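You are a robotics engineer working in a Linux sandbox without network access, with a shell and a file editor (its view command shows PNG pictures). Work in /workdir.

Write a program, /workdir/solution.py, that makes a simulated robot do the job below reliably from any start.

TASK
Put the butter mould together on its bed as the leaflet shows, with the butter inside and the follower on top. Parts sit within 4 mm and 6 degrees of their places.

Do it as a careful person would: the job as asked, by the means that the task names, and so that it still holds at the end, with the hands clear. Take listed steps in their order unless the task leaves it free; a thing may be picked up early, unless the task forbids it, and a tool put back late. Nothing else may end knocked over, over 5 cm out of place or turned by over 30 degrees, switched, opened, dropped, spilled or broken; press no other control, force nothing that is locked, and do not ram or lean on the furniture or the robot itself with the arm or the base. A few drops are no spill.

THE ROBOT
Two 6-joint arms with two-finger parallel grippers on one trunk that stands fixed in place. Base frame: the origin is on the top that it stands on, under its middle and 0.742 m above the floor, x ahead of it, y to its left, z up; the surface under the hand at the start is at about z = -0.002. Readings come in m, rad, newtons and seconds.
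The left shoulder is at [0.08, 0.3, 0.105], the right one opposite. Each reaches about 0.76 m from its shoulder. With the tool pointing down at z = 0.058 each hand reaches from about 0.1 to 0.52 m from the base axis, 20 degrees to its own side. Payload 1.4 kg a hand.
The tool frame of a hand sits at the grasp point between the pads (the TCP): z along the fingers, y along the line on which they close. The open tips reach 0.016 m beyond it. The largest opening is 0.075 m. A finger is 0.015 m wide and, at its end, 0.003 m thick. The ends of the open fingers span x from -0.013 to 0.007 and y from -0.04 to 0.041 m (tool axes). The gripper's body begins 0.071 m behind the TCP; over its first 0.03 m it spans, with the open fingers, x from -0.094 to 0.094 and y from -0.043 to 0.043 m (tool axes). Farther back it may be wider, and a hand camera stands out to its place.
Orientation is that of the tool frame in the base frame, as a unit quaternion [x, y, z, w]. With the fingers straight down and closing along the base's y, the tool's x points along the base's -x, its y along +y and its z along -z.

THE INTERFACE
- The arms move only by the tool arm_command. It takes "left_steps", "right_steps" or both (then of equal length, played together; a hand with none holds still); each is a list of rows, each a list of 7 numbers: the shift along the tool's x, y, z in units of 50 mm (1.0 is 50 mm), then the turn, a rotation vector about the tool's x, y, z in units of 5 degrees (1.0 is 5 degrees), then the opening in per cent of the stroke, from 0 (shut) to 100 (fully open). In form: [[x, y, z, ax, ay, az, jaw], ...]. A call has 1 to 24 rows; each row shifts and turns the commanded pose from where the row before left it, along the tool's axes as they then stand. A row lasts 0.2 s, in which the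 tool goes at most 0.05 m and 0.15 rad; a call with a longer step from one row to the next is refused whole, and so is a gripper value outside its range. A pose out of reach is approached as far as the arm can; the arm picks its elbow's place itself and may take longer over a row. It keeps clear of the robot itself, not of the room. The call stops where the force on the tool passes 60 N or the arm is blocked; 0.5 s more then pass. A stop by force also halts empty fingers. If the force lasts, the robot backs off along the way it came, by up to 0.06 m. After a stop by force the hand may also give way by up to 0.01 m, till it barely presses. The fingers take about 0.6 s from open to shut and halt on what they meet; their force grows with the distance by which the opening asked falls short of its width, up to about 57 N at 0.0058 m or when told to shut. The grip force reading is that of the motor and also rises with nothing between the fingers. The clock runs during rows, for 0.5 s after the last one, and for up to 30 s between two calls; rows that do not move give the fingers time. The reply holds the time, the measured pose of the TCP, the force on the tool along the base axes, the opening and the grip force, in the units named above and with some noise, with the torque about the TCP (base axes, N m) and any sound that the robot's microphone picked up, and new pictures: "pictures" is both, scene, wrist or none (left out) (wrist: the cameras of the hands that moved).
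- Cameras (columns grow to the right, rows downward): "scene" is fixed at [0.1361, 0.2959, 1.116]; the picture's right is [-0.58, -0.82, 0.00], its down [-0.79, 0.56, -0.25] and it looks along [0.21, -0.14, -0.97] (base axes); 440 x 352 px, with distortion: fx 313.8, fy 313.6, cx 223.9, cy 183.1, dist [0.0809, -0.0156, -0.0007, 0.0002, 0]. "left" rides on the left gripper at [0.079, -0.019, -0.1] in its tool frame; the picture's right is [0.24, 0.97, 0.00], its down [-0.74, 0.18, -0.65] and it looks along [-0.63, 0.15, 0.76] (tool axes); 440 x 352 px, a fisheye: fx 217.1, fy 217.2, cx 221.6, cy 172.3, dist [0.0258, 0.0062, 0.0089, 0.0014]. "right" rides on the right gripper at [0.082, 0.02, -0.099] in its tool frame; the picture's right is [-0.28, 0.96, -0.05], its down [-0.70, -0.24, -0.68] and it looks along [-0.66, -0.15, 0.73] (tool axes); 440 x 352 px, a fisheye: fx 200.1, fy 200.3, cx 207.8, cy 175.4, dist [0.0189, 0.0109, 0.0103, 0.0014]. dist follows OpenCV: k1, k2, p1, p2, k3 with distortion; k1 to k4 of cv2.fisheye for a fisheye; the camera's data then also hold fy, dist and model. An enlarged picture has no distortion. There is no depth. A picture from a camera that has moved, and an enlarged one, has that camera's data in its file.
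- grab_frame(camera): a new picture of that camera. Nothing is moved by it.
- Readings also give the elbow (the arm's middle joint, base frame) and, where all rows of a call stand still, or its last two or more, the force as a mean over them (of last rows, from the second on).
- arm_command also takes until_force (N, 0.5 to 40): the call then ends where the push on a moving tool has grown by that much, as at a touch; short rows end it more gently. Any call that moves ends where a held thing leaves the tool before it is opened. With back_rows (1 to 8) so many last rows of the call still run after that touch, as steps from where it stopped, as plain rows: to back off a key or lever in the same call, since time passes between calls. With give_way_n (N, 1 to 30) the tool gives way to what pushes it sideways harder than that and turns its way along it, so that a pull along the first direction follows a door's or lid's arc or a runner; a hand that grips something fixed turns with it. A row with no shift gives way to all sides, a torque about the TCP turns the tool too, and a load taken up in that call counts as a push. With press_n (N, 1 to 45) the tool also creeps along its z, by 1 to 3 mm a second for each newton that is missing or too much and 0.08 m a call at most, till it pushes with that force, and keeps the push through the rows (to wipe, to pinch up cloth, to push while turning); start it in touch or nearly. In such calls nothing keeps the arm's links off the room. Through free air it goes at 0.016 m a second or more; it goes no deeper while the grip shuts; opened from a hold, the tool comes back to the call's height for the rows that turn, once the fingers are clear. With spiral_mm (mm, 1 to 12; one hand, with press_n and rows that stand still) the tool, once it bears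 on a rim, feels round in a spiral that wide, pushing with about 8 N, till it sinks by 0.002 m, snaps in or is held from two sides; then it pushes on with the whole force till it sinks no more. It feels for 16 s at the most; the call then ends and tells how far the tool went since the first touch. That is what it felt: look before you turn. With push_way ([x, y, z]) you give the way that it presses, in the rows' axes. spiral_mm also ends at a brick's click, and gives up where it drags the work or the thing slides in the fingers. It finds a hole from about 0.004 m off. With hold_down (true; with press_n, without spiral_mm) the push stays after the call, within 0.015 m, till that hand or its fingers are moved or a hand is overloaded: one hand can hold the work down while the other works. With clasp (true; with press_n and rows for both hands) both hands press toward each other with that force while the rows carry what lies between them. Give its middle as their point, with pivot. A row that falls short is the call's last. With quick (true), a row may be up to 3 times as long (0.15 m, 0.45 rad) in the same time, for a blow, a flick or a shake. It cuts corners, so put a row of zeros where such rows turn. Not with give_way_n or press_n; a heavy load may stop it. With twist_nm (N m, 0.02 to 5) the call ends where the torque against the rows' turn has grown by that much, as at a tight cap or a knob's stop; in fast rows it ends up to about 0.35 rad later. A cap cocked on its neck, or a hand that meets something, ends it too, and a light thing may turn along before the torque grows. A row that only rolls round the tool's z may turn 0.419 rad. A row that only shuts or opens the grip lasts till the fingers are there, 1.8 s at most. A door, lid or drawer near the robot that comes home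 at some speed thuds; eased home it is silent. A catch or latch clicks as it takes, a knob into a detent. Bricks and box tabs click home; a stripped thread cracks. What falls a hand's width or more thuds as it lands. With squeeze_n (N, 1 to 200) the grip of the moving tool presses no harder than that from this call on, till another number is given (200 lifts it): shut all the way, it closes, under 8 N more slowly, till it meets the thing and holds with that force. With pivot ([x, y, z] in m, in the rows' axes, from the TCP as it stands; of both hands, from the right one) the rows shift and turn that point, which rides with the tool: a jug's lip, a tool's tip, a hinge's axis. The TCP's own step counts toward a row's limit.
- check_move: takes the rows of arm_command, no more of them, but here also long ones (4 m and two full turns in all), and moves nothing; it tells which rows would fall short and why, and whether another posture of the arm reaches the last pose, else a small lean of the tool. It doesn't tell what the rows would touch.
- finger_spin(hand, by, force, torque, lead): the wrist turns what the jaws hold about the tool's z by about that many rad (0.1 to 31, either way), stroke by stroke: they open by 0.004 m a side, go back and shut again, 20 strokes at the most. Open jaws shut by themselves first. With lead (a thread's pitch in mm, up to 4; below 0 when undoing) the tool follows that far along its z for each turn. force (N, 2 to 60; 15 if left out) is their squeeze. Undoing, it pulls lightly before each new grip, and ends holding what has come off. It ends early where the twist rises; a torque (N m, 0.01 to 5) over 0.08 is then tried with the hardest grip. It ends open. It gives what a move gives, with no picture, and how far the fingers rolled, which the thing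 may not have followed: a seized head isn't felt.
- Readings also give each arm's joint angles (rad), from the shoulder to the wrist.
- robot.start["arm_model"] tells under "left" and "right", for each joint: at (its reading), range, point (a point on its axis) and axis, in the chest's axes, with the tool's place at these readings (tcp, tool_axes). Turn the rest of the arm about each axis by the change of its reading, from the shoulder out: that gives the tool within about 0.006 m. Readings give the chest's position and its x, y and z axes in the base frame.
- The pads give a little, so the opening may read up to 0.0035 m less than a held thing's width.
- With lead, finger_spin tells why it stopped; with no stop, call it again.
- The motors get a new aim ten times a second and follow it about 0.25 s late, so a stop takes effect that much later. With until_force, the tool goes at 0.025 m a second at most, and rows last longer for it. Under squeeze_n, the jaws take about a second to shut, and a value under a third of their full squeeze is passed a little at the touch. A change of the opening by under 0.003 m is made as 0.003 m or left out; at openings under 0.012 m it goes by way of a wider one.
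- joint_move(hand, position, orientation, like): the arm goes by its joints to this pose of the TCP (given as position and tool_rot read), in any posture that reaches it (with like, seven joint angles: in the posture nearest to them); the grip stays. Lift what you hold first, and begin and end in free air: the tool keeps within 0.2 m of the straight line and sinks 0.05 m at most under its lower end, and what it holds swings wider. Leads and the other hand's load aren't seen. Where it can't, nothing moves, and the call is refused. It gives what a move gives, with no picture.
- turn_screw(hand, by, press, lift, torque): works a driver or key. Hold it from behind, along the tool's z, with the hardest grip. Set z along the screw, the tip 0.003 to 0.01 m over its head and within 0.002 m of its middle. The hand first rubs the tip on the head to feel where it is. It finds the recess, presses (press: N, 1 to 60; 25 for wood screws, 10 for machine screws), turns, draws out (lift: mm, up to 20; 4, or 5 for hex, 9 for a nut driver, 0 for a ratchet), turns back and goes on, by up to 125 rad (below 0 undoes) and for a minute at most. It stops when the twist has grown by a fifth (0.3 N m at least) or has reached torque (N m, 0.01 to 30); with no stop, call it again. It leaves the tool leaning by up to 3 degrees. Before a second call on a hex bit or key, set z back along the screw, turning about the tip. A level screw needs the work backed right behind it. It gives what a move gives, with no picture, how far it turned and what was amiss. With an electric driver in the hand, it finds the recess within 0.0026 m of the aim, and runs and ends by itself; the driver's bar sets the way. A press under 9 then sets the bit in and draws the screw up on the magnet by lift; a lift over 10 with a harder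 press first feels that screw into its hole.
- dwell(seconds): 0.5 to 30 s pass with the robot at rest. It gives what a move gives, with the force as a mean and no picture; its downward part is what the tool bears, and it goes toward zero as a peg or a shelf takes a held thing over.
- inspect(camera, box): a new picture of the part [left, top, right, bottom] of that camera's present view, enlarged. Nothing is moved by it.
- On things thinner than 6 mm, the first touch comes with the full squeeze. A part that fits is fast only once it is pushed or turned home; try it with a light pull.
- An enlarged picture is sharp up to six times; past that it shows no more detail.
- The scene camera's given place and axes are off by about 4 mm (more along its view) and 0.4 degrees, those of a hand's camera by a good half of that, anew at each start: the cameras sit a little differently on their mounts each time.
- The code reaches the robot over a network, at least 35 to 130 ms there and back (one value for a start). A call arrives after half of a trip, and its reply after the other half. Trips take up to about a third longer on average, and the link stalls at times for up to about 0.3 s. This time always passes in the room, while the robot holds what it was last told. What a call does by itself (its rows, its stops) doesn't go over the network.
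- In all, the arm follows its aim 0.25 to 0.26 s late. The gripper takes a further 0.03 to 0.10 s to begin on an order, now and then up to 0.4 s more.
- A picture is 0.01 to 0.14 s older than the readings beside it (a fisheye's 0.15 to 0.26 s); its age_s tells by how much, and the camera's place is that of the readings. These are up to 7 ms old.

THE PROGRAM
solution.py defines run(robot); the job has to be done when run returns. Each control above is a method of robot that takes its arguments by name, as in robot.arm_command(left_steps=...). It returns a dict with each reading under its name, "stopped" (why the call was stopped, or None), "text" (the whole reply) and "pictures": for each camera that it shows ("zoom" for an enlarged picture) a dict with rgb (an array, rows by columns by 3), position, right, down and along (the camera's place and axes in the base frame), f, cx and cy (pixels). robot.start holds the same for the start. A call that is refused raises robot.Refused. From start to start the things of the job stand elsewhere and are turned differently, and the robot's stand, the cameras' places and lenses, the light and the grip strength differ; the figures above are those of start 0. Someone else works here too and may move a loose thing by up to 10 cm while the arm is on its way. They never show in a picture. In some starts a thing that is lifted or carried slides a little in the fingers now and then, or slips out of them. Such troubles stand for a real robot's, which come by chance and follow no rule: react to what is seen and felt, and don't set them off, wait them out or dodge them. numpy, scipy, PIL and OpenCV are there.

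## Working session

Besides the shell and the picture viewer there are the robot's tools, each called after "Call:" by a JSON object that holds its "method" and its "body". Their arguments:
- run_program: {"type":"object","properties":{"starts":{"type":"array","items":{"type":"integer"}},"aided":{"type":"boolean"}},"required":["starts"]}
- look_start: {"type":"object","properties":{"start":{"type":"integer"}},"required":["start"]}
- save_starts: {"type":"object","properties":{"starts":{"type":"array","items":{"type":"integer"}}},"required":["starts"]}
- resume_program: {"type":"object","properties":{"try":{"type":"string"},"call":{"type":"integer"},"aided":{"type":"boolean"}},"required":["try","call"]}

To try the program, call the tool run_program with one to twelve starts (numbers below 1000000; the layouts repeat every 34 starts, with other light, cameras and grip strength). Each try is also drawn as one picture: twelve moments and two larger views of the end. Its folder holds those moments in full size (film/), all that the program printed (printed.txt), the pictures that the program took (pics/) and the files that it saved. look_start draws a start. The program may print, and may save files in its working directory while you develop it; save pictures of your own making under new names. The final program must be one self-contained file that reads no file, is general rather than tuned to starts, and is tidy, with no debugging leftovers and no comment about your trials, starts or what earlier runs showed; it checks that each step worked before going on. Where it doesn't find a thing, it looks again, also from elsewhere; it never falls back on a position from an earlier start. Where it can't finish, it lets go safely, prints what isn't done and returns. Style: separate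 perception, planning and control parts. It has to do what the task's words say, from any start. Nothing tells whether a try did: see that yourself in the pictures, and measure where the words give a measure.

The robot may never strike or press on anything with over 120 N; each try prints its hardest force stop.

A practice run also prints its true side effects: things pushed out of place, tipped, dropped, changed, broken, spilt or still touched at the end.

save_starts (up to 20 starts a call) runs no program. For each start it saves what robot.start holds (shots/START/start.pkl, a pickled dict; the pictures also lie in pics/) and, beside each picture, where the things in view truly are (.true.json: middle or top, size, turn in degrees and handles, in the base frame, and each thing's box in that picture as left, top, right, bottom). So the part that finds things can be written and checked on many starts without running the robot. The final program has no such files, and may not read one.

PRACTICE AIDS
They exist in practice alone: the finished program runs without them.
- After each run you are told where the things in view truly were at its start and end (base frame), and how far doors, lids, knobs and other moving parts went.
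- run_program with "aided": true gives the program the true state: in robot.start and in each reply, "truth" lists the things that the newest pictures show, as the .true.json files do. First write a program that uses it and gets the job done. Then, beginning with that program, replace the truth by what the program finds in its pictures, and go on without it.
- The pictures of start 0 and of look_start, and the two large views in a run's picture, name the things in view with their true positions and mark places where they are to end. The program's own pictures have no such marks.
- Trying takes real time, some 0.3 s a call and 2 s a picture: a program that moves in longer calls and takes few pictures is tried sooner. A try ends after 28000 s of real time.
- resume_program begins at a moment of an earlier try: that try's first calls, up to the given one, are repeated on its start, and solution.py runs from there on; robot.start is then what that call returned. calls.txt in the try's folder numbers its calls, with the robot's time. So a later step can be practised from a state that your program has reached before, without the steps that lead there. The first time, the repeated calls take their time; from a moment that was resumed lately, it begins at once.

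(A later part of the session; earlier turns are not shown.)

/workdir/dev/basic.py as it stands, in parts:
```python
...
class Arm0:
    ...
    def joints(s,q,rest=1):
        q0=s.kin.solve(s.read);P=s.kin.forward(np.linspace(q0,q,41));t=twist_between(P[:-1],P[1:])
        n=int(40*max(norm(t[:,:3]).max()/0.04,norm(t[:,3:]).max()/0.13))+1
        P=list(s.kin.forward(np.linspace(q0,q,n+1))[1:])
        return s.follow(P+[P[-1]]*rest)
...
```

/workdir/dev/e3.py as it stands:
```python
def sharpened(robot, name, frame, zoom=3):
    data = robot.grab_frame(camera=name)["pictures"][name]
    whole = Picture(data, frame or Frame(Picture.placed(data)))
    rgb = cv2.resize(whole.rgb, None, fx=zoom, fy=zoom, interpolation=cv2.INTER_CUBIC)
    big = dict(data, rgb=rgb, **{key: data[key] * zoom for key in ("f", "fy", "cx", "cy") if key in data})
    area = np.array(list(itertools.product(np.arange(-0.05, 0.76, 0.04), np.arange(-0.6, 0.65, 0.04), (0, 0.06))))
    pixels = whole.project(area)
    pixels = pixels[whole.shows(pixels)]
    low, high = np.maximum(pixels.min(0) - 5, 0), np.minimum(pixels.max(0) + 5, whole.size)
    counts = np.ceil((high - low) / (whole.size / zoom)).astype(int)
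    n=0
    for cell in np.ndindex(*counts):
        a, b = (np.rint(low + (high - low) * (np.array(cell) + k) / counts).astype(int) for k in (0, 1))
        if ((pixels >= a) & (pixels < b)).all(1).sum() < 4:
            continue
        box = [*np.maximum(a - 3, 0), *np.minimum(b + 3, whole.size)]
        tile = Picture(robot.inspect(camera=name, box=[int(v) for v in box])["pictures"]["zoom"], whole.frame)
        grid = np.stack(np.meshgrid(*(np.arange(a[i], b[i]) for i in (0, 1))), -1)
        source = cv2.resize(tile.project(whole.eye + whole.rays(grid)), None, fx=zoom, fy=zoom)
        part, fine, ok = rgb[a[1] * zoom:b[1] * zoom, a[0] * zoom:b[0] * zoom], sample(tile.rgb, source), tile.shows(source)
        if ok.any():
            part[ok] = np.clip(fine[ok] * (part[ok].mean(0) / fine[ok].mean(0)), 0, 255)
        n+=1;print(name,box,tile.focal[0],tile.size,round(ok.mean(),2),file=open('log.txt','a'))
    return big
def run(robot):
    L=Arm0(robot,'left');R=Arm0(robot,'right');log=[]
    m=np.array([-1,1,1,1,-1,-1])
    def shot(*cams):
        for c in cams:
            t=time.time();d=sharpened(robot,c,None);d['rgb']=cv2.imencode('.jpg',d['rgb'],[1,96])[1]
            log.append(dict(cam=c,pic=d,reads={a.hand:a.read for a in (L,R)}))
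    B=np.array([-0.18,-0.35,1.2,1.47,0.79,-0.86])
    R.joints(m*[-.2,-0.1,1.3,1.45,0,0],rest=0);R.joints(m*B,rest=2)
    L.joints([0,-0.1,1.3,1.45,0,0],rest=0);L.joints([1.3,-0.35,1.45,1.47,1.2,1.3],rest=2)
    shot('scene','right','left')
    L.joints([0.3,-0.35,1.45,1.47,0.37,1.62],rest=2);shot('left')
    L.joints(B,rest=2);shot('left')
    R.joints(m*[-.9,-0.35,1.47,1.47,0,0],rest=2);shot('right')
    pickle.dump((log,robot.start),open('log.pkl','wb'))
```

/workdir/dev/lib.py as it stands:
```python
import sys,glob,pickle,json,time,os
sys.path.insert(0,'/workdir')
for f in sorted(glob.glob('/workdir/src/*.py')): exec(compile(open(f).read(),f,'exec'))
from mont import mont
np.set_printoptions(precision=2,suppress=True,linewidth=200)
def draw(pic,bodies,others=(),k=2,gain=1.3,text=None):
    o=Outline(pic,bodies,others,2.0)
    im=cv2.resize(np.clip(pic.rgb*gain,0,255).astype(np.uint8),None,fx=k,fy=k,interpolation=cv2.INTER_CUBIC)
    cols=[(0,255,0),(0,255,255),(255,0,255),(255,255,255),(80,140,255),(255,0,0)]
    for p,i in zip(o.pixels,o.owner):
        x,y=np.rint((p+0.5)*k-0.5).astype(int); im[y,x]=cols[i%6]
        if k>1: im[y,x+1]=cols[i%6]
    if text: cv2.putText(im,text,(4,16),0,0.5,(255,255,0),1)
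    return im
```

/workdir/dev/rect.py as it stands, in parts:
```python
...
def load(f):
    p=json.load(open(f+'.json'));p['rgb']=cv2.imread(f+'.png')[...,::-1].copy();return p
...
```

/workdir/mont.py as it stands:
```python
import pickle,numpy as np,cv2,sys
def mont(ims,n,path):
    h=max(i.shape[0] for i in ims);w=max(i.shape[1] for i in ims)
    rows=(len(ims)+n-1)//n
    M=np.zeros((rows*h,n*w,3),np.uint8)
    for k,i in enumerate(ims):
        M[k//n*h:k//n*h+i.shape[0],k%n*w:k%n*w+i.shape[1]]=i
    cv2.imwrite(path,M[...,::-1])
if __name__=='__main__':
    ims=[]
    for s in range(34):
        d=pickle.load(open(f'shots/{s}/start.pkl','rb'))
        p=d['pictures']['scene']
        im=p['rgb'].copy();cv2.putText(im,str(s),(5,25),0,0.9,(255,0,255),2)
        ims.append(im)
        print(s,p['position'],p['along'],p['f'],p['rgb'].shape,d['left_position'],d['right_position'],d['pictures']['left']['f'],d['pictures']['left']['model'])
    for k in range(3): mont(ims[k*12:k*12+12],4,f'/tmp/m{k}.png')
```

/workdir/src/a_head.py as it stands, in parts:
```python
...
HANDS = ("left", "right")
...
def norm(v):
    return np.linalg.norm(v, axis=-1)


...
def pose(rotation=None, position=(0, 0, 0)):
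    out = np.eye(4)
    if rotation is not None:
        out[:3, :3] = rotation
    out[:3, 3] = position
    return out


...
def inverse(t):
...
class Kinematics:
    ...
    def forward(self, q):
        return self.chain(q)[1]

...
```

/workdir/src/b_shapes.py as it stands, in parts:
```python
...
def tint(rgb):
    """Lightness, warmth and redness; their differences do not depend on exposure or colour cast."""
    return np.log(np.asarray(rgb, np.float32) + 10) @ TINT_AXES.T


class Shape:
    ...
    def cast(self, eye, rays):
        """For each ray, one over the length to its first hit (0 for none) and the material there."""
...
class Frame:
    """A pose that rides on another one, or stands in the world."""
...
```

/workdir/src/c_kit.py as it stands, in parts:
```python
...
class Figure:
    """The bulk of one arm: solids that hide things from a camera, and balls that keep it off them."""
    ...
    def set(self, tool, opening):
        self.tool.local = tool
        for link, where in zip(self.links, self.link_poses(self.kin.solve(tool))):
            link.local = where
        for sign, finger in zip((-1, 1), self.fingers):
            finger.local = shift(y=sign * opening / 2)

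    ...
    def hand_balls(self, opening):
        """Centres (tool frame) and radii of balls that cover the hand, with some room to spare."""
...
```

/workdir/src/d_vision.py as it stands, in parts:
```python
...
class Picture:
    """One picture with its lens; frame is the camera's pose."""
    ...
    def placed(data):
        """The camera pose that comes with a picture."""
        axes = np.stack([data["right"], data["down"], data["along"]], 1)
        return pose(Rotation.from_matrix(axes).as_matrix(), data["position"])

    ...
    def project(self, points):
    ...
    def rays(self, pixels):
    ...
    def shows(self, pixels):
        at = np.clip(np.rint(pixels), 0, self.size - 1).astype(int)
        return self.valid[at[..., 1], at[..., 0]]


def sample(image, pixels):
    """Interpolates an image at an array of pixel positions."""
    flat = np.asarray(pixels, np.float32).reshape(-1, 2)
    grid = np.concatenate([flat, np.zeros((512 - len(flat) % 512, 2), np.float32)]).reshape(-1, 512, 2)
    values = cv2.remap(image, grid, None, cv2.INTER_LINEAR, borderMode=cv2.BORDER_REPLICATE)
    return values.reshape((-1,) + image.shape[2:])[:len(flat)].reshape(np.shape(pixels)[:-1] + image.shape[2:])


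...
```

```bash
cd /workdir && ls runs/009_start0; head -24 runs/009_start0/log.txt | sed 's/np.int64//g'; cat > /tmp/t.py <<'E'
exec(open('/workdir/dev/lib.py').read())
ims=[]
for s in (0,8):
    log,st=pickle.load(open(f'runs/009_start{s}/log.pkl','rb'))
    ims+= [cv2.resize(cv2.imdecode(l['pic']['rgb'],1),None,fx=.36,fy=.36,interpolation=cv2.INTER_AREA) for l in log]
mont(ims,4,'/tmp/a.png')
E
python /tmp/t.py; ls -la --time-style=full-iso runs/009_start0 | cut -c30-
```

```text
calls.txt
film
film.png
log.pkl
log.txt
pics
printed.txt
solution.py
scene [(29), (0), (171), (121)] 932.7 [440 351] 1.0
scene [(29), (115), (171), (238)] 899.2 [440 351] 1.0
scene [(29), (232), (171), (352)] 935.3 [440 351] 1.0
scene [(165), (0), (307), (121)] 940.5 [440 351] 1.0
scene [(165), (115), (307), (238)] 897.4 [440 351] 1.0
scene [(165), (232), (307), (352)] 940.5 [440 351] 1.0
scene [(301), (0), (440), (121)] 932.1 [440 351] 1.0
scene [(301), (115), (440), (238)] 901.6 [440 351] 1.0
scene [(301), (232), (440), (352)] 936.0 [440 351] 1.0
right [(0), (0), (120), (114)] 243.4 [440 440] 1.0
right [(0), (108), (120), (224)] 380.1 [440 440] 1.0
right [(0), (218), (120), (335)] 229.8 [440 440] 1.0
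right [(114), (0), (236), (114)] 469.0 [440 440] 1.0
right [(114), (108), (236), (224)] 656.6 [440 440] 1.0
right [(114), (218), (236), (335)] 507.9 [440 440] 1.0
left [(28), (0), (108), (63)] 285.1 [440 440] 1.0
left [(102), (0), (182), (63)] 769.9 [440 440] 1.0
left [(0), (0), (123), (89)] 256.8 [440 440] 1.0
left [(0), (83), (123), (175)] 391.0 [440 440] 1.0
left [(0), (169), (123), (261)] 391.4 [440 440] 1.0
left [(117), (0), (242), (89)] 570.0 [440 440] 1.0
left [(117), (83), (242), (175)] 677.5 [440 440] 1.0
left [(117), (169), (242), (261)] 678.1 [440 440] 1.0
left [(236), (0), (362), (89)] 499.8 [440 440] 1.0

4096 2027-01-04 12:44:55.003933627 +0000 .
4096 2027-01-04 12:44:12.167932061 +0000 ..
 932 1970-01-01 00:00:00.000000000 +0000 calls.txt
4096 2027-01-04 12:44:54.995933627 +0000 film
0451 1970-01-01 00:00:00.000000000 +0000 film.png
8009 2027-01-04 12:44:49.911088033 +0000 log.pkl
3139 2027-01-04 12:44:49.903933441 +0000 log.txt
4096 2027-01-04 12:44:49.883216375 +0000 pics
   0 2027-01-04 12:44:11.396602419 +0000 printed.txt
0275 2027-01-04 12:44:10.926906427 +0000 solution.py
```

View /tmp/a.png

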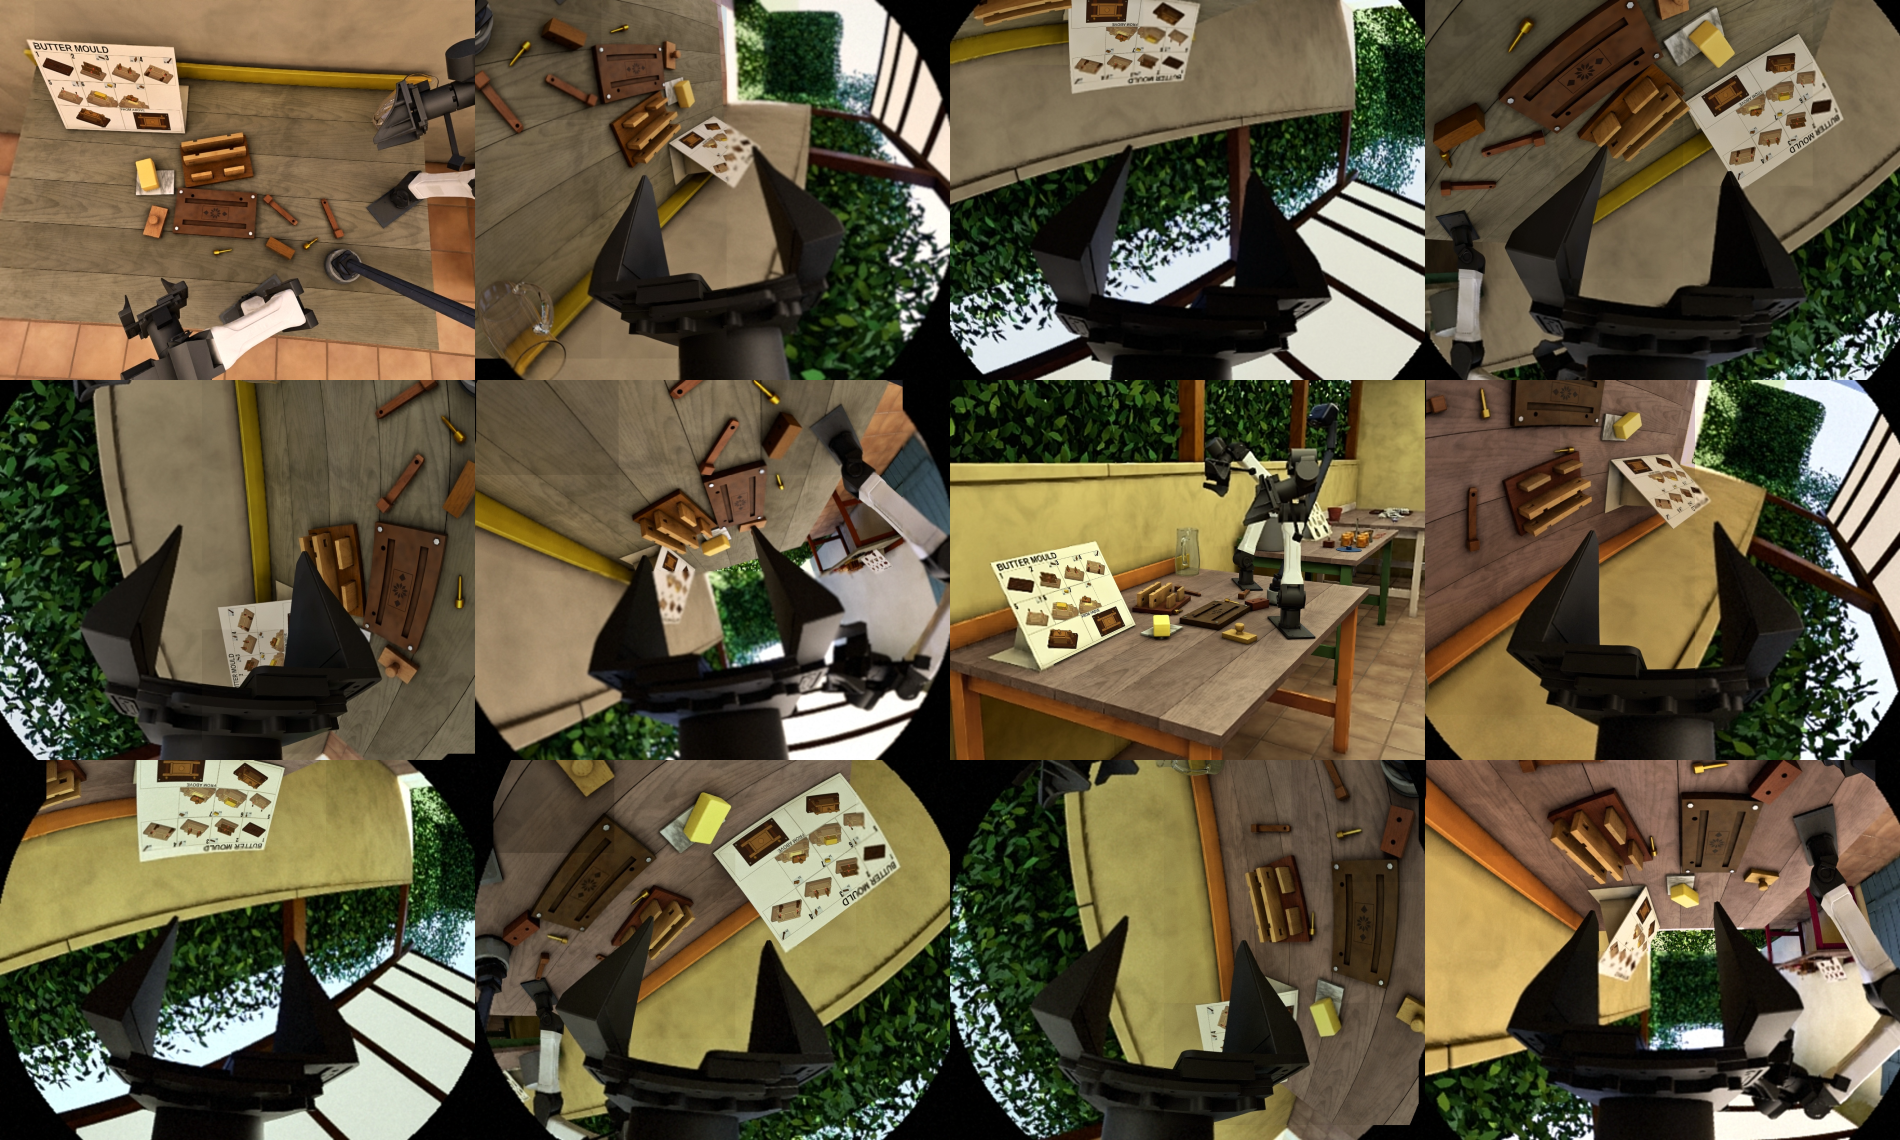

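```bash
cd /workdir && cat > /tmp/t.py <<'E'
exec(open('/workdir/dev/lib.py').read())
st=pickle.load(open('shots/0/start.pkl','rb'))
pts=[]
for s in range(34):
    th={}
    for f in glob.glob(f'/workdir/shots/{s}/pics/*.true.json'):
        for t in json.load(open(f))['things']: th[(t['name'],tuple(t['centre']))]=t
    pts+=[t['centre'] for t in th.values() if t['name'][:4] in('tie ','bras','knob','boar','pin ') or t['name']=='butter pat']
pts=np.array(pts);print(len(pts))
rng=np.random.default_rng(0)
C={}
for h in HANDS:
    rd=pose(Rotation.from_quat(st[h+'_tool_rot']).as_matrix(),st[h+'_position'])
    M=inverse(rd)@Picture.placed(st['pictures'][h]);F=Figure(h,M);F.set(rd,.075)
    pic=Picture(st['pictures'][h],F.camera)
    g=np.stack(np.meshgrid(np.arange(440),np.arange(352)),-1).reshape(-1,2)
    free=(cast(F.gloves+[F.palm],pic.eye,pic.rays(g))[2]<0).reshape(352,440)&pic.valid
    free=cv2.erode(free.astype(np.uint8),np.ones((21,21),np.uint8))>0;free[300:]=0
    pic.frame=Frame();pic.valid=free
    q=rng.uniform([-1.5,-.35,.8,1.2,-1.3,-1.95],[1.5,.3,1.8,1.45,1.3,1.95],(40000,6));q=(q*20).round()/20
    T=F.kin.forward(q);b=F.hand_balls(.075)
    W=np.einsum('nij,kj->nki',T[:,:3,:3],b[:,:3])+T[:,None,:3,3]
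    ok=((W[...,2]-b[:,3]).min(1)>0.27)&((W[...,1]*F.kin.side-b[:,3]).min(1)>0.03)&(norm(W[...,:2]).min(1)>0.13)
    if h=='right': ok&=((W[...,1]-b[:,3]).min(1)>-0.36)
    q,T=q[ok],T[ok]@M;I=inverse(T)
    V=[]
    for k in range(0,len(q),1000):
        c=np.einsum('nij,kj->nki',I[k:k+1000,:3,:3],pts)+I[k:k+1000,None,:3,3]
        d=norm(c);el=T[k:k+1000,None,2,3]/d
        V.append((pic.shows(pic.project(c))*np.minimum(1,np.sqrt(el)/d/1.5)).astype(np.float32))
    C[h]=(q,np.concatenate(V),T)
cov=np.zeros(len(pts))
for h,cond in (('right',None),('left',1.0),('left',None),('right',None),('left',None),('right',None)):
    q,V,T=C[h];sc=(np.maximum(V,cov)+.1*V).mean(1)
    if cond: sc=sc*(q[:,0]>=cond)*(q[:,4]<.9)
    i=sc.argmax();cov=np.maximum(cov,V[i]);print(h,q[i],T[i,:3,3],V[i].mean().round(2),(V[i]>0).mean().round(2),cov.mean().round(2),(cov>0).mean().round(3))
E
python /tmp/t.py
```

```text
234
right [ 0.45 -0.2   1.25  1.4  -0.55  1.5 ] [ 0.18 -0.08  0.49] 0.75 0.79 0.75 0.791
left [ 1.2  -0.25  1.6   1.4   0.6  -1.85] [0.27 0.49 0.43] 0.47 0.49 0.81 0.816
left [-0.35 -0.1   1.4   1.4   0.7  -1.15] [0.21 0.1  0.43] 0.68 0.69 0.97 0.983
right [ 0.6  -0.3   1.4   1.45 -0.4   1.25] [ 0.11 -0.09  0.44] 0.74 0.79 0.98 0.991
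left [-0.25 -0.35  1.3   1.45  0.5  -1.8 ] [0.2  0.13 0.52] 0.72 0.74 0.98 0.991
right [-0.   -0.05  1.15  1.4  -0.75  1.8 ] [ 0.32 -0.17  0.53] 0.73 0.79 0.98 0.996
```

```bash
cd /workdir && python - <<'E'
s=open('dev/e3.py').read()
s=s[:s.index('def run(robot)')].replace("        n+=1;print(name,box,tile.focal[0],tile.size,round(ok.mean(),2),file=open('log.txt','a'))\n","")
s=s.replace('data = robot.grab_frame(camera=name)["pictures"][name]','r = robot.grab_frame(camera=name);data=r["pictures"][name];data["truth"]=r.get("truth")')
s+='''def run(robot):
    L=Arm0(robot,'left');R=Arm0(robot,'right');log=[]
    def shot(*cams):
        for c in cams:
            t=time.time();d=sharpened(robot,c,None);d['rgb']=cv2.imencode('.png',d['rgb'])[1]
            log.append(dict(cam=c,pic=d,reads={a.hand:a.read for a in (L,R)}))
    R.joints([.2,-0.1,1.3,1.45,0,0],rest=0);R.joints([0.45,-0.2,1.25,1.4,-0.55,1.5],rest=2)
    L.joints([0.5,-0.1,1.3,1.45,0,0],rest=0);L.joints([1.2,-0.25,1.6,1.4,0.6,-1.85],rest=2)
    shot('scene','right','left')
    L.joints([-0.35,-0.1,1.4,1.4,0.7,-1.15],rest=2);shot('left')
    fing=[dict(cam=a.hand,read=a.read,width=a.r[a.hand+'_grip_width'],pic=robot.inspect(camera=a.hand,box=[110,90,330,270])['pictures']['zoom']) for a in (L,R)]
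    pickle.dump((log,robot.start,fing),open('log.pkl','wb'))
'''
open('dev/e3.py','w').write(s)
E
cat src/*.py dev/basic.py dev/e3.py > solution.py
```

```text
(no output)
```

Call:
{"method": "run_program", "body": {"starts": [104,107,110,112,115,121,126,129,131,132,133,134], "aided": true}}

```text
start 104: the program ran to its end; ended at 21 s after 41 calls; force stops 0; side effects: none; picture: runs/010_start104/film.png
truly, at the start (base frame, m): long mould side middle [0.378, -0.191, 0.037], turned 174.0 degrees; short mould end middle [0.444, -0.131, 0.033], turned 171.0 degrees; tie bar middle [0.403, 0.258, 0.009], turned -137.0 degrees; brass pin middle [0.255, 0.201, 0.004], turned 169.0 degrees; long mould side middle [0.372, -0.244, 0.037], turned 174.0 degrees; short mould end middle [0.327, -0.118, 0.033], turned 172.0 degrees; tie bar middle [0.148, -0.039, 0.009], turned 179.0 degrees; brass pin middle [0.1, 0.004, 0.004], turned -3.0 degrees; butter pat middle [0.679, -0.048, 0.025], turned -175.0 degrees; knobbed follower middle [0.642, 0.185, 0.025], turned -9.0 degrees; board holder middle [0.379, -0.184, 0.006], turned 174.0 degrees; pin holder middle [0.209, 0.082, 0.02], turned 155.0 degrees; marble slab middle [0.696, 0.046, 0.0], turned 144.0 degrees; butter mould leaflet middle [0.821, -0.248, 0.127], turned -176.0 degrees
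truly, at the end (base frame, m): long mould side middle [0.378, -0.191, 0.037], turned 174.0 degrees; short mould end middle [0.444, -0.131, 0.033], turned 171.0 degrees; tie bar middle [0.403, 0.258, 0.009], turned -137.0 degrees; brass pin middle [0.255, 0.201, 0.004], turned 169.0 degrees; long mould side middle [0.372, -0.244, 0.037], turned 174.0 degrees; short mould end middle [0.327, -0.118, 0.033], turned 172.0 degrees; tie bar middle [0.148, -0.039, 0.009], turned 179.0 degrees; brass pin middle [0.1, 0.004, 0.004], turned -3.0 degrees; butter pat middle [0.679, -0.048, 0.025], turned -175.0 degrees; knobbed follower middle [0.642, 0.185, 0.025], turned -9.0 degrees; pin holder middle [0.209, 0.082, 0.02], turned 155.0 degrees; board holder middle [0.379, -0.184, 0.006], turned 174.0 degrees

start 107: the program ran to its end; ended at 22 s after 44 calls; force stops 0; side effects: none; picture: runs/010_start107/film.png
truly, at the start (base frame, m): long mould side middle [0.5, -0.03, 0.03], turned -84.0 degrees; short mould end middle [0.431, 0.019, 0.025], turned 96.0 degrees; tie bar middle [0.477, -0.229, 0.003], turned 50.0 degrees; brass pin middle [0.16, -0.122, -0.002], turned -118.0 degrees; long mould side middle [0.551, -0.025, 0.03], turned -84.0 degrees; short mould end middle [0.443, -0.092, 0.025], turned 96.0 degrees; tie bar middle [0.406, -0.312, 0.003], turned -106.0 degrees; brass pin middle [0.192, -0.312, -0.002], turned 164.0 degrees; butter pat middle [0.233, 0.228, 0.014], turned -22.0 degrees; knobbed follower middle [0.14, 0.022, 0.018], turned 79.0 degrees; marble slab middle [0.387, 0.192, -0.005], turned -70.0 degrees; butter mould leaflet middle [0.633, 0.335, 0.113], turned -93.0 degrees; pin holder middle [0.151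, -0.174, 0.007], turned -66.0 degrees; board holder middle [0.494, -0.03, 0.0], turned -84.0 degrees; buttermilk jug middle [0.707, -0.498, 0.096], turned 117.0 degrees
truly, at the end (base frame, m): long mould side middle [0.5, -0.03, 0.03], turned -84.0 degrees; short mould end middle [0.431, 0.019, 0.025], turned 96.0 degrees; tie bar middle [0.477, -0.229, 0.003], turned 50.0 degrees; brass pin middle [0.16, -0.122, -0.002], turned -118.0 degrees; long mould side middle [0.551, -0.025, 0.03], turned -84.0 degrees; short mould end middle [0.443, -0.092, 0.025], turned 96.0 degrees; tie bar middle [0.406, -0.312, 0.003], turned -106.0 degrees; brass pin middle [0.192, -0.312, -0.002], turned 164.0 degrees; butter pat middle [0.233, 0.228, 0.014], turned -22.0 degrees; knobbed follower middle [0.14, 0.022, 0.018], turned 79.0 degrees; marble slab middle [0.387, 0.192, -0.005], turned -70.0 degrees; pin holder middle [0.151, -0.174, 0.007], turned -66.0 degrees; board holder middle [0.494, -0.03, 0.0], turned -84.0 degrees

start 110: the program ran to its end; ended at 19 s after 41 calls; force stops 0; side effects: none; picture: runs/010_start110/film.png
truly, at the start (base frame, m): long mould side middle [0.451, -0.008, 0.03], turned -116.0 degrees; short mould end middle [0.421, 0.063, 0.026], turned 64.0 degrees; tie bar middle [0.108, -0.121, 0.005], turned 154.0 degrees; brass pin middle [0.34, 0.101, 0.013], turned -34.0 degrees; long mould side middle [0.493, -0.029, 0.03], turned -116.0 degrees; short mould end middle [0.376, -0.029, 0.026], turned -113.0 degrees; tie bar middle [0.331, -0.176, 0.005], turned 41.0 degrees; brass pin middle [0.183, -0.006, 0.001], turned 60.0 degrees; butter pat middle [0.475, 0.321, 0.024], turned -93.0 degrees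; knobbed follower middle [0.245, 0.387, 0.019], turned 132.0 degrees; marble slab middle [0.472, 0.293, -0.002], turned -128.0 degrees; buttermilk jug middle [0.292, -0.525, 0.099], turned 74.0 degrees; board holder middle [0.446, -0.006, 0.002], turned -116.0 degrees; butter mould leaflet middle [0.755, 0.341, 0.127], turned -126.0 degrees; pin holder middle [0.107, 0.064, 0.009], turned -149.0 degrees
truly, at the end (base frame, m): long mould side middle [0.451, -0.008, 0.03], turned -116.0 degrees; short mould end middle [0.421, 0.063, 0.026], turned 64.0 degrees; tie bar middle [0.108, -0.121, 0.005], turned 154.0 degrees; brass pin middle [0.34, 0.101, 0.013], turned -34.0 degrees; long mould side middle [0.493, -0.029, 0.03], turned -116.0 degrees; short mould end middle [0.376, -0.029, 0.026], turned -113.0 degrees; tie bar middle [0.331, -0.176, 0.005], turned 41.0 degrees; brass pin middle [0.183, -0.006, 0.001], turned 60.0 degrees; butter pat middle [0.475, 0.321, 0.024], turned -93.0 degrees; knobbed follower middle [0.245, 0.387, 0.019], turned 132.0 degrees; pin holder middle [0.107, 0.064, 0.009], turned -149.0 degrees; board holder middle [0.446, -0.006, 0.002], turned -116.0 degrees; marble slab middle [0.472, 0.293, -0.002], turned -128.0 degrees

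start 112: the program ran to its end; ended at 23 s after 44 calls; force stops 0; side effects: none; picture: runs/010_start112/film.png
truly, at the start (base frame, m): 
truly, at the end (base frame, m): long mould side middle [0.516, 0.078, 0.031], turned -125.0 degrees; short mould end middle [0.496, 0.165, 0.027], turned 55.0 degrees; tie bar middle [0.252, 0.341, 0.004], turned -15.0 degrees; brass pin middle [0.327, -0.071, -0.002], turned -32.0 degrees; long mould side middle [0.56, 0.047, 0.031], turned -125.0 degrees; short mould end middle [0.427, 0.068, 0.027], turned 55.0 degrees; tie bar middle [0.331, -0.009, 0.004], turned 62.0 degrees; brass pin middle [0.455, -0.094, -0.002], turned -17.0 degrees; butter pat middle [0.646, 0.316, 0.015], turned 54.0 degrees; knobbed follower middle [0.414, 0.412, 0.031], turned 64.0 degrees; pin holder middle [0.191, -0.003, 0.008], turned -90.0 degrees; board holder middle [0.511, 0.082, 0.0], turned -125.0 degrees

start 115: the program ran to its end; ended at 21 s after 39 calls; force stops 0; side effects: none; picture: runs/010_start115/film.png
truly, at the start (base frame, m): long mould side middle [0.523, 0.079, 0.038], turned -131.0 degrees; short mould end middle [0.513, 0.164, 0.034], turned 48.0 degrees; tie bar middle [0.355, -0.011, 0.012], turned -120.0 degrees; brass pin middle [0.193, 0.205, 0.006], turned 23.0 degrees; long mould side middle [0.562, 0.045, 0.038], turned -132.0 degrees; short mould end middle [0.438, 0.079, 0.034], turned 48.0 degrees; tie bar middle [0.241, -0.149, 0.012], turned -127.0 degrees; brass pin middle [0.104, 0.199, 0.006], turned 161.0 degrees; butter pat middle [0.563, 0.351, 0.031], turned -107.0 degrees; knobbed follower middle [0.278, 0.404, 0.027], turned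 156.0 degrees; buttermilk jug middle [0.392, -0.43, 0.104], turned 42.0 degrees; marble slab middle [0.56, 0.337, 0.003], turned -112.0 degrees; board holder middle [0.519, 0.083, 0.009], turned -132.0 degrees; pin holder middle [0.153, 0.093, 0.016], turned -105.0 degrees; butter mould leaflet middle [0.827, 0.383, 0.13], turned -128.0 degrees
truly, at the end (base frame, m): long mould side middle [0.523, 0.079, 0.038], turned -131.0 degrees; short mould end middle [0.513, 0.164, 0.034], turned 48.0 degrees; tie bar middle [0.355, -0.011, 0.012], turned -120.0 degrees; brass pin middle [0.193, 0.205, 0.006], turned 23.0 degrees; long mould side middle [0.562, 0.045, 0.038], turned -132.0 degrees; short mould end middle [0.438, 0.079, 0.034], turned 48.0 degrees; tie bar middle [0.241, -0.149, 0.012], turned -127.0 degrees; brass pin middle [0.104, 0.199, 0.006], turned 161.0 degrees; butter pat middle [0.563, 0.351, 0.031], turned -107.0 degrees; knobbed follower middle [0.278, 0.404, 0.027], turned 156.0 degrees; pin holder middle [0.153, 0.093, 0.016], turned -105.0 degrees; board holder middle [0.519, 0.083, 0.009], turned -132.0 degrees

start 121: the program ran to its end; ended at 22 s after 44 calls; force stops 0; side effects: none; picture: runs/010_start121/film.png
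truly, at the start (base frame, m): long mould side middle [0.576, 0.252, 0.028], turned -116.0 degrees; short mould end middle [0.547, 0.323, 0.024], turned 64.0 degrees; tie bar middle [0.245, 0.0, 0.004], turned -120.0 degrees; brass pin middle [0.222, 0.311, -0.001], turned -72.0 degrees; long mould side middle [0.618, 0.232, 0.028], turned -116.0 degrees; short mould end middle [0.502, 0.232, 0.024], turned 64.0 degrees; tie bar middle [0.253, -0.145, 0.004], turned -77.0 degrees; brass pin middle [0.143, 0.35, -0.001], turned 78.0 degrees; butter pat middle [0.481, 0.014, 0.022], turned 48.0 degrees; knobbed follower middle [0.366, 0.412, 0.017], turned -23.0 degrees; board holder middle [0.571, 0.255, 0.001], turned -116.0 degrees; buttermilk jug middle [0.231, -0.421, 0.098], turned 62.0 degrees; marble slab middle [0.448, 0.044, -0.004], turned -158.0 degrees; pin holder middle [0.147, 0.06, 0.007], turned -125.0 degrees; butter mould leaflet middle [0.829, 0.22, 0.134], turned -127.0 degrees
truly, at the end (base frame, m): long mould side middle [0.576, 0.252, 0.028], turned -116.0 degrees; short mould end middle [0.547, 0.323, 0.024], turned 64.0 degrees; tie bar middle [0.245, 0.0, 0.004], turned -120.0 degrees; brass pin middle [0.222, 0.311, -0.001], turned -72.0 degrees; long mould side middle [0.618, 0.232, 0.028], turned -116.0 degrees; short mould end middle [0.502, 0.232, 0.024], turned 64.0 degrees; tie bar middle [0.253, -0.145, 0.004], turned -77.0 degrees; brass pin middle [0.143, 0.35, -0.001], turned 78.0 degrees; butter pat middle [0.481, 0.014, 0.022], turned 48.0 degrees; knobbed follower middle [0.366, 0.412, 0.017], turned -23.0 degrees; pin holder middle [0.147, 0.06, 0.007], turned -125.0 degrees; marble slab middle [0.448, 0.044, -0.004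], turned -158.0 degrees

start 126: the program ran to its end; ended at 21 s after 47 calls; force stops 0; side effects: none; picture: runs/010_start126/film.png
truly, at the start (base frame, m): long mould side middle [0.572, -0.258, 0.035], turned -83.0 degrees; short mould end middle [0.508, -0.214, 0.031], turned 97.0 degrees; tie bar middle [0.184, -0.17, 0.011], turned 97.0 degrees; brass pin middle [0.174, -0.424, 0.006], turned -161.0 degrees; long mould side middle [0.618, -0.252, 0.035], turned -83.0 degrees; short mould end middle [0.521, -0.316, 0.031], turned 97.0 degrees; tie bar middle [0.527, -0.521, 0.011], turned 142.0 degrees; brass pin middle [0.38, -0.422, 0.006], turned 30.0 degrees; butter pat middle [0.381, 0.151, 0.021], turned 60.0 degrees; knobbed follower middle [0.151, -0.056, 0.024], turned -119.0 degrees; pin holder middle [0.293, -0.434, 0.015], turned -79.0 degrees; butter mould leaflet middle [0.589, 0.181, 0.136], turned -87.0 degrees; marble slab middle [0.365, 0.01, 0.004], turned -96.0 degrees
truly, at the end (base frame, m): long mould side middle [0.572, -0.258, 0.035], turned -83.0 degrees; short mould end middle [0.508, -0.214, 0.031], turned 97.0 degrees; tie bar middle [0.184, -0.17, 0.011], turned 97.0 degrees; brass pin middle [0.174, -0.424, 0.006], turned -161.0 degrees; long mould side middle [0.618, -0.252, 0.035], turned -83.0 degrees; short mould end middle [0.521, -0.316, 0.031], turned 97.0 degrees; tie bar middle [0.527, -0.521, 0.011], turned 142.0 degrees; brass pin middle [0.38, -0.422, 0.006], turned 30.0 degrees; butter pat middle [0.381, 0.151, 0.021], turned 60.0 degrees; knobbed follower middle [0.151, -0.056, 0.024], turned -119.0 degrees; marble slab middle [0.365, 0.01, 0.004], turned -96.0 degrees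; butter mould leaflet middle [0.589, 0.181, 0.136], turned -87.0 degrees

start 129: the program ran to its end; ended at 19 s after 44 calls; force stops 0; side effects: none; picture: runs/010_start129/film.png
truly, at the start (base frame, m): long mould side middle [0.49, -0.025, 0.039], turned -146.0 degrees; short mould end middle [0.501, 0.063, 0.035], turned 34.0 degrees; tie bar middle [0.263, -0.062, 0.011], turned 45.0 degrees; brass pin middle [0.346, -0.168, 0.006], turned 128.0 degrees; long mould side middle [0.52, -0.069, 0.039], turned -146.0 degrees; short mould end middle [0.403, -0.003, 0.035], turned 34.0 degrees; tie bar middle [0.026, -0.104, 0.011], turned -31.0 degrees; brass pin middle [0.13, 0.16, 0.006], turned 108.0 degrees; butter pat middle [0.575, 0.182, 0.03], turned -19.0 degrees; knobbed follower middle [0.286, 0.316, 0.027], turned 111.0 degrees; marble slab middle [0.588, 0.208, 0.002], turned -123.0 degrees; buttermilk jug middle [0.151, -0.475, 0.103], turned 108.0 degrees; board holder middle [0.486, -0.02, 0.008], turned -146.0 degrees; pin holder middle [0.111, 0.066, 0.016], turned -116.0 degrees
truly, at the end (base frame, m): long mould side middle [0.49, -0.025, 0.039], turned -146.0 degrees; short mould end middle [0.501, 0.063, 0.035], turned 34.0 degrees; tie bar middle [0.263, -0.062, 0.011], turned 45.0 degrees; brass pin middle [0.346, -0.168, 0.006], turned 128.0 degrees; long mould side middle [0.52, -0.069, 0.039], turned -146.0 degrees; short mould end middle [0.403, -0.003, 0.035], turned 34.0 degrees; tie bar middle [0.026, -0.104, 0.011], turned -31.0 degrees; brass pin middle [0.13, 0.16, 0.006], turned 108.0 degrees; butter pat middle [0.575, 0.182, 0.03], turned -19.0 degrees; knobbed follower middle [0.286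, 0.316, 0.027], turned 111.0 degrees; pin holder middle [0.111, 0.066, 0.016], turned -116.0 degrees; board holder middle [0.486, -0.02, 0.008], turned -146.0 degrees

start 131: the program ran to its end; ended at 21 s after 44 calls; force stops 0; side effects: none; picture: runs/010_start131/film.png
truly, at the start (base frame, m): long mould side middle [0.399, -0.127, 0.028], turned -168.0 degrees; short mould end middle [0.436, -0.06, 0.024], turned 12.0 degrees; tie bar middle [0.404, -0.267, 0.004], turned -57.0 degrees; brass pin middle [0.158, -0.002, -0.001], turned 150.0 degrees; long mould side middle [0.408, -0.172, 0.028], turned -168.0 degrees; short mould end middle [0.336, -0.082, 0.024], turned 12.0 degrees; tie bar middle [0.137, -0.219, 0.004], turned -166.0 degrees; brass pin middle [0.227, -0.062, -0.001], turned -95.0 degrees; butter pat middle [0.505, 0.257, 0.014], turned -80.0 degrees; knobbed follower middle [0.341, 0.184, 0.017], turned -172.0 degrees; board holder middle [0.397, -0.122, 0.001], turned -168.0 degrees; marble slab middle [0.588, 0.058, -0.003], turned 148.0 degrees; pin holder middle [0.066, 0.097, 0.013], turned -141.0 degrees; butter mould leaflet middle [0.802, -0.186, 0.129], turned -163.0 degrees
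truly, at the end (base frame, m): long mould side middle [0.399, -0.127, 0.028], turned -168.0 degrees; short mould end middle [0.436, -0.06, 0.024], turned 12.0 degrees; tie bar middle [0.404, -0.267, 0.004], turned -57.0 degrees; brass pin middle [0.158, -0.002, -0.001], turned 150.0 degrees; long mould side middle [0.408, -0.172, 0.028], turned -168.0 degrees; short mould end middle [0.336, -0.082, 0.024], turned 12.0 degrees; tie bar middle [0.137, -0.219, 0.004], turned -166.0 degrees; brass pin middle [0.227, -0.062, -0.001], turned -95.0 degrees; butter pat middle [0.505, 0.257, 0.014], turned -80.0 degrees; knobbed follower middle [0.341, 0.184, 0.017], turned -172.0 degrees; pin holder middle [0.066, 0.097, 0.013], turned -141.0 degrees; board holder middle [0.397, -0.122, 0.001], turned -168.0 degrees

start 132: the program ran to its end; ended at 20 s after 47 calls; force stops 0; side effects: none; picture: runs/010_start132/film.png
truly, at the start (base frame, m): long mould side middle [0.292, -0.208, 0.038], turned 171.0 degrees; short mould end middle [0.36, -0.152, 0.033], turned -9.0 degrees; tie bar middle [0.223, 0.159, 0.01], turned -51.0 degrees; brass pin middle [0.426, 0.155, 0.007], turned -97.0 degrees; long mould side middle [0.284, -0.26, 0.038], turned 171.0 degrees; short mould end middle [0.245, -0.134, 0.033], turned -9.0 degrees; tie bar middle [0.064, -0.107, 0.01], turned 178.0 degrees; brass pin middle [0.399, 0.155, 0.02], turned 164.0 degrees; butter pat middle [0.629, -0.17, 0.028], turned 78.0 degrees; knobbed follower middle [0.504, 0.053, 0.026], turned 90.0 degrees; board holder middle [0.293, -0.202, 0.007], turned 171.0 degrees; marble slab middle [0.557, -0.116, 0.002], turned 126.0 degrees; butter mould leaflet middle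 [0.644, -0.364, 0.133], turned 161.0 degrees; pin holder middle [0.118, 0.025, 0.045], turned -39.0 degrees
truly, at the end (base frame, m): long mould side middle [0.292, -0.208, 0.038], turned 171.0 degrees; short mould end middle [0.36, -0.152, 0.033], turned -9.0 degrees; tie bar middle [0.223, 0.159, 0.01], turned -51.0 degrees; brass pin middle [0.426, 0.155, 0.007], turned -97.0 degrees; long mould side middle [0.284, -0.26, 0.038], turned 171.0 degrees; short mould end middle [0.245, -0.134, 0.033], turned -9.0 degrees; tie bar middle [0.064, -0.107, 0.01], turned 178.0 degrees; brass pin middle [0.399, 0.155, 0.02], turned 164.0 degrees; butter pat middle [0.629, -0.17, 0.028], turned 78.0 degrees; knobbed follower middle [0.504, 0.053, 0.026], turned 90.0 degrees; pin holder middle [0.118, 0.025, 0.045], turned -39.0 degrees; board holder middle [0.293, -0.202, 0.007], turned 171.0 degrees

start 133: the program ran to its end; ended at 21 s after 44 calls; force stops 0; side effects: none; picture: runs/010_start133/film.png
truly, at the start (base frame, m): long mould side middle [0.508, 0.051, 0.032], turned -154.0 degrees; short mould end middle [0.53, 0.128, 0.028], turned 26.0 degrees; tie bar middle [0.265, 0.024, 0.007], turned -143.0 degrees; brass pin middle [0.427, 0.381, 0.002], turned 102.0 degrees; long mould side middle [0.529, 0.007, 0.032], turned -154.0 degrees; short mould end middle [0.434, 0.082, 0.028], turned 26.0 degrees; tie bar middle [0.14, -0.047, 0.007], turned -125.0 degrees; brass pin middle [0.216, 0.293, 0.002], turned 147.0 degrees; butter pat middle [0.354, 0.496, 0.018], turned -50.0 degrees; knobbed follower middle [0.649, 0.319, 0.029], turned 85.0 degrees; marble slab middle [0.601, 0.277, -0.001], turned -107.0 degrees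; buttermilk jug middle [0.171, -0.421, 0.1], turned 46.0 degrees; board holder middle [0.506, 0.056, 0.004], turned -154.0 degrees; pin holder middle [0.172, 0.128, 0.011], turned -146.0 degrees
truly, at the end (base frame, m): long mould side middle [0.508, 0.051, 0.032], turned -154.0 degrees; short mould end middle [0.53, 0.128, 0.028], turned 26.0 degrees; tie bar middle [0.265, 0.024, 0.007], turned -143.0 degrees; brass pin middle [0.427, 0.381, 0.002], turned 102.0 degrees; long mould side middle [0.529, 0.007, 0.032], turned -154.0 degrees; short mould end middle [0.434, 0.082, 0.028], turned 26.0 degrees; tie bar middle [0.14, -0.047, 0.007], turned -125.0 degrees; brass pin middle [0.216, 0.293, 0.002], turned 147.0 degrees; butter pat middle [0.354, 0.496, 0.018], turned -50.0 degrees; knobbed follower middle [0.649, 0.319, 0.029], turned 85.0 degrees; pin holder middle [0.172, 0.128, 0.011], turned -146.0 degrees; board holder middle [0.506, 0.056, 0.004], turned -154.0 degrees

start 134: the program ran to its end; ended at 20 s after 44 calls; force stops 0; side effects: none; picture: runs/010_start134/film.png
truly, at the start (base frame, m): 
truly, at the end (base frame, m):
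```

```bash
cd /workdir
cat > /tmp/t.py <<'E'
exec(open('/workdir/dev/lib.py').read())
ims=[]
for s in (104,110,112,121,129,132):
    log,st,_=pickle.load(open(f'runs/010_start{s}/log.pkl','rb'))
    for l in (log[0],log[3]):
        d=dict(l['pic'],rgb=cv2.imdecode(l['pic']['rgb'],1));p=Picture(d,Frame(Picture.placed(d)))
        X,Y=np.meshgrid(np.arange(.8,-.05,-.0025),np.arange(.6,-.6,-.0025),indexing='ij')
        px=p.project(np.stack([X,Y,0*X],-1));ok=p.shows(px);rgb=sample(p.smooth,px)*ok[...,None]
        t=tint(rgb);m=np.median(t[ok&(X<.6)&(X>.1)&(abs(Y)<.45)],0);t=t-m
        v=np.clip(128+np.stack([t[...,1]*150,t[...,0]*60,t[...,2]*300],-1),0,255)*ok[...,None]
        ims+=[rgb.astype(np.uint8),v.astype(np.uint8)]
mont(ims,4,'/tmp/a.png')
E
python /tmp/t.py
```

```text
(no output)
```

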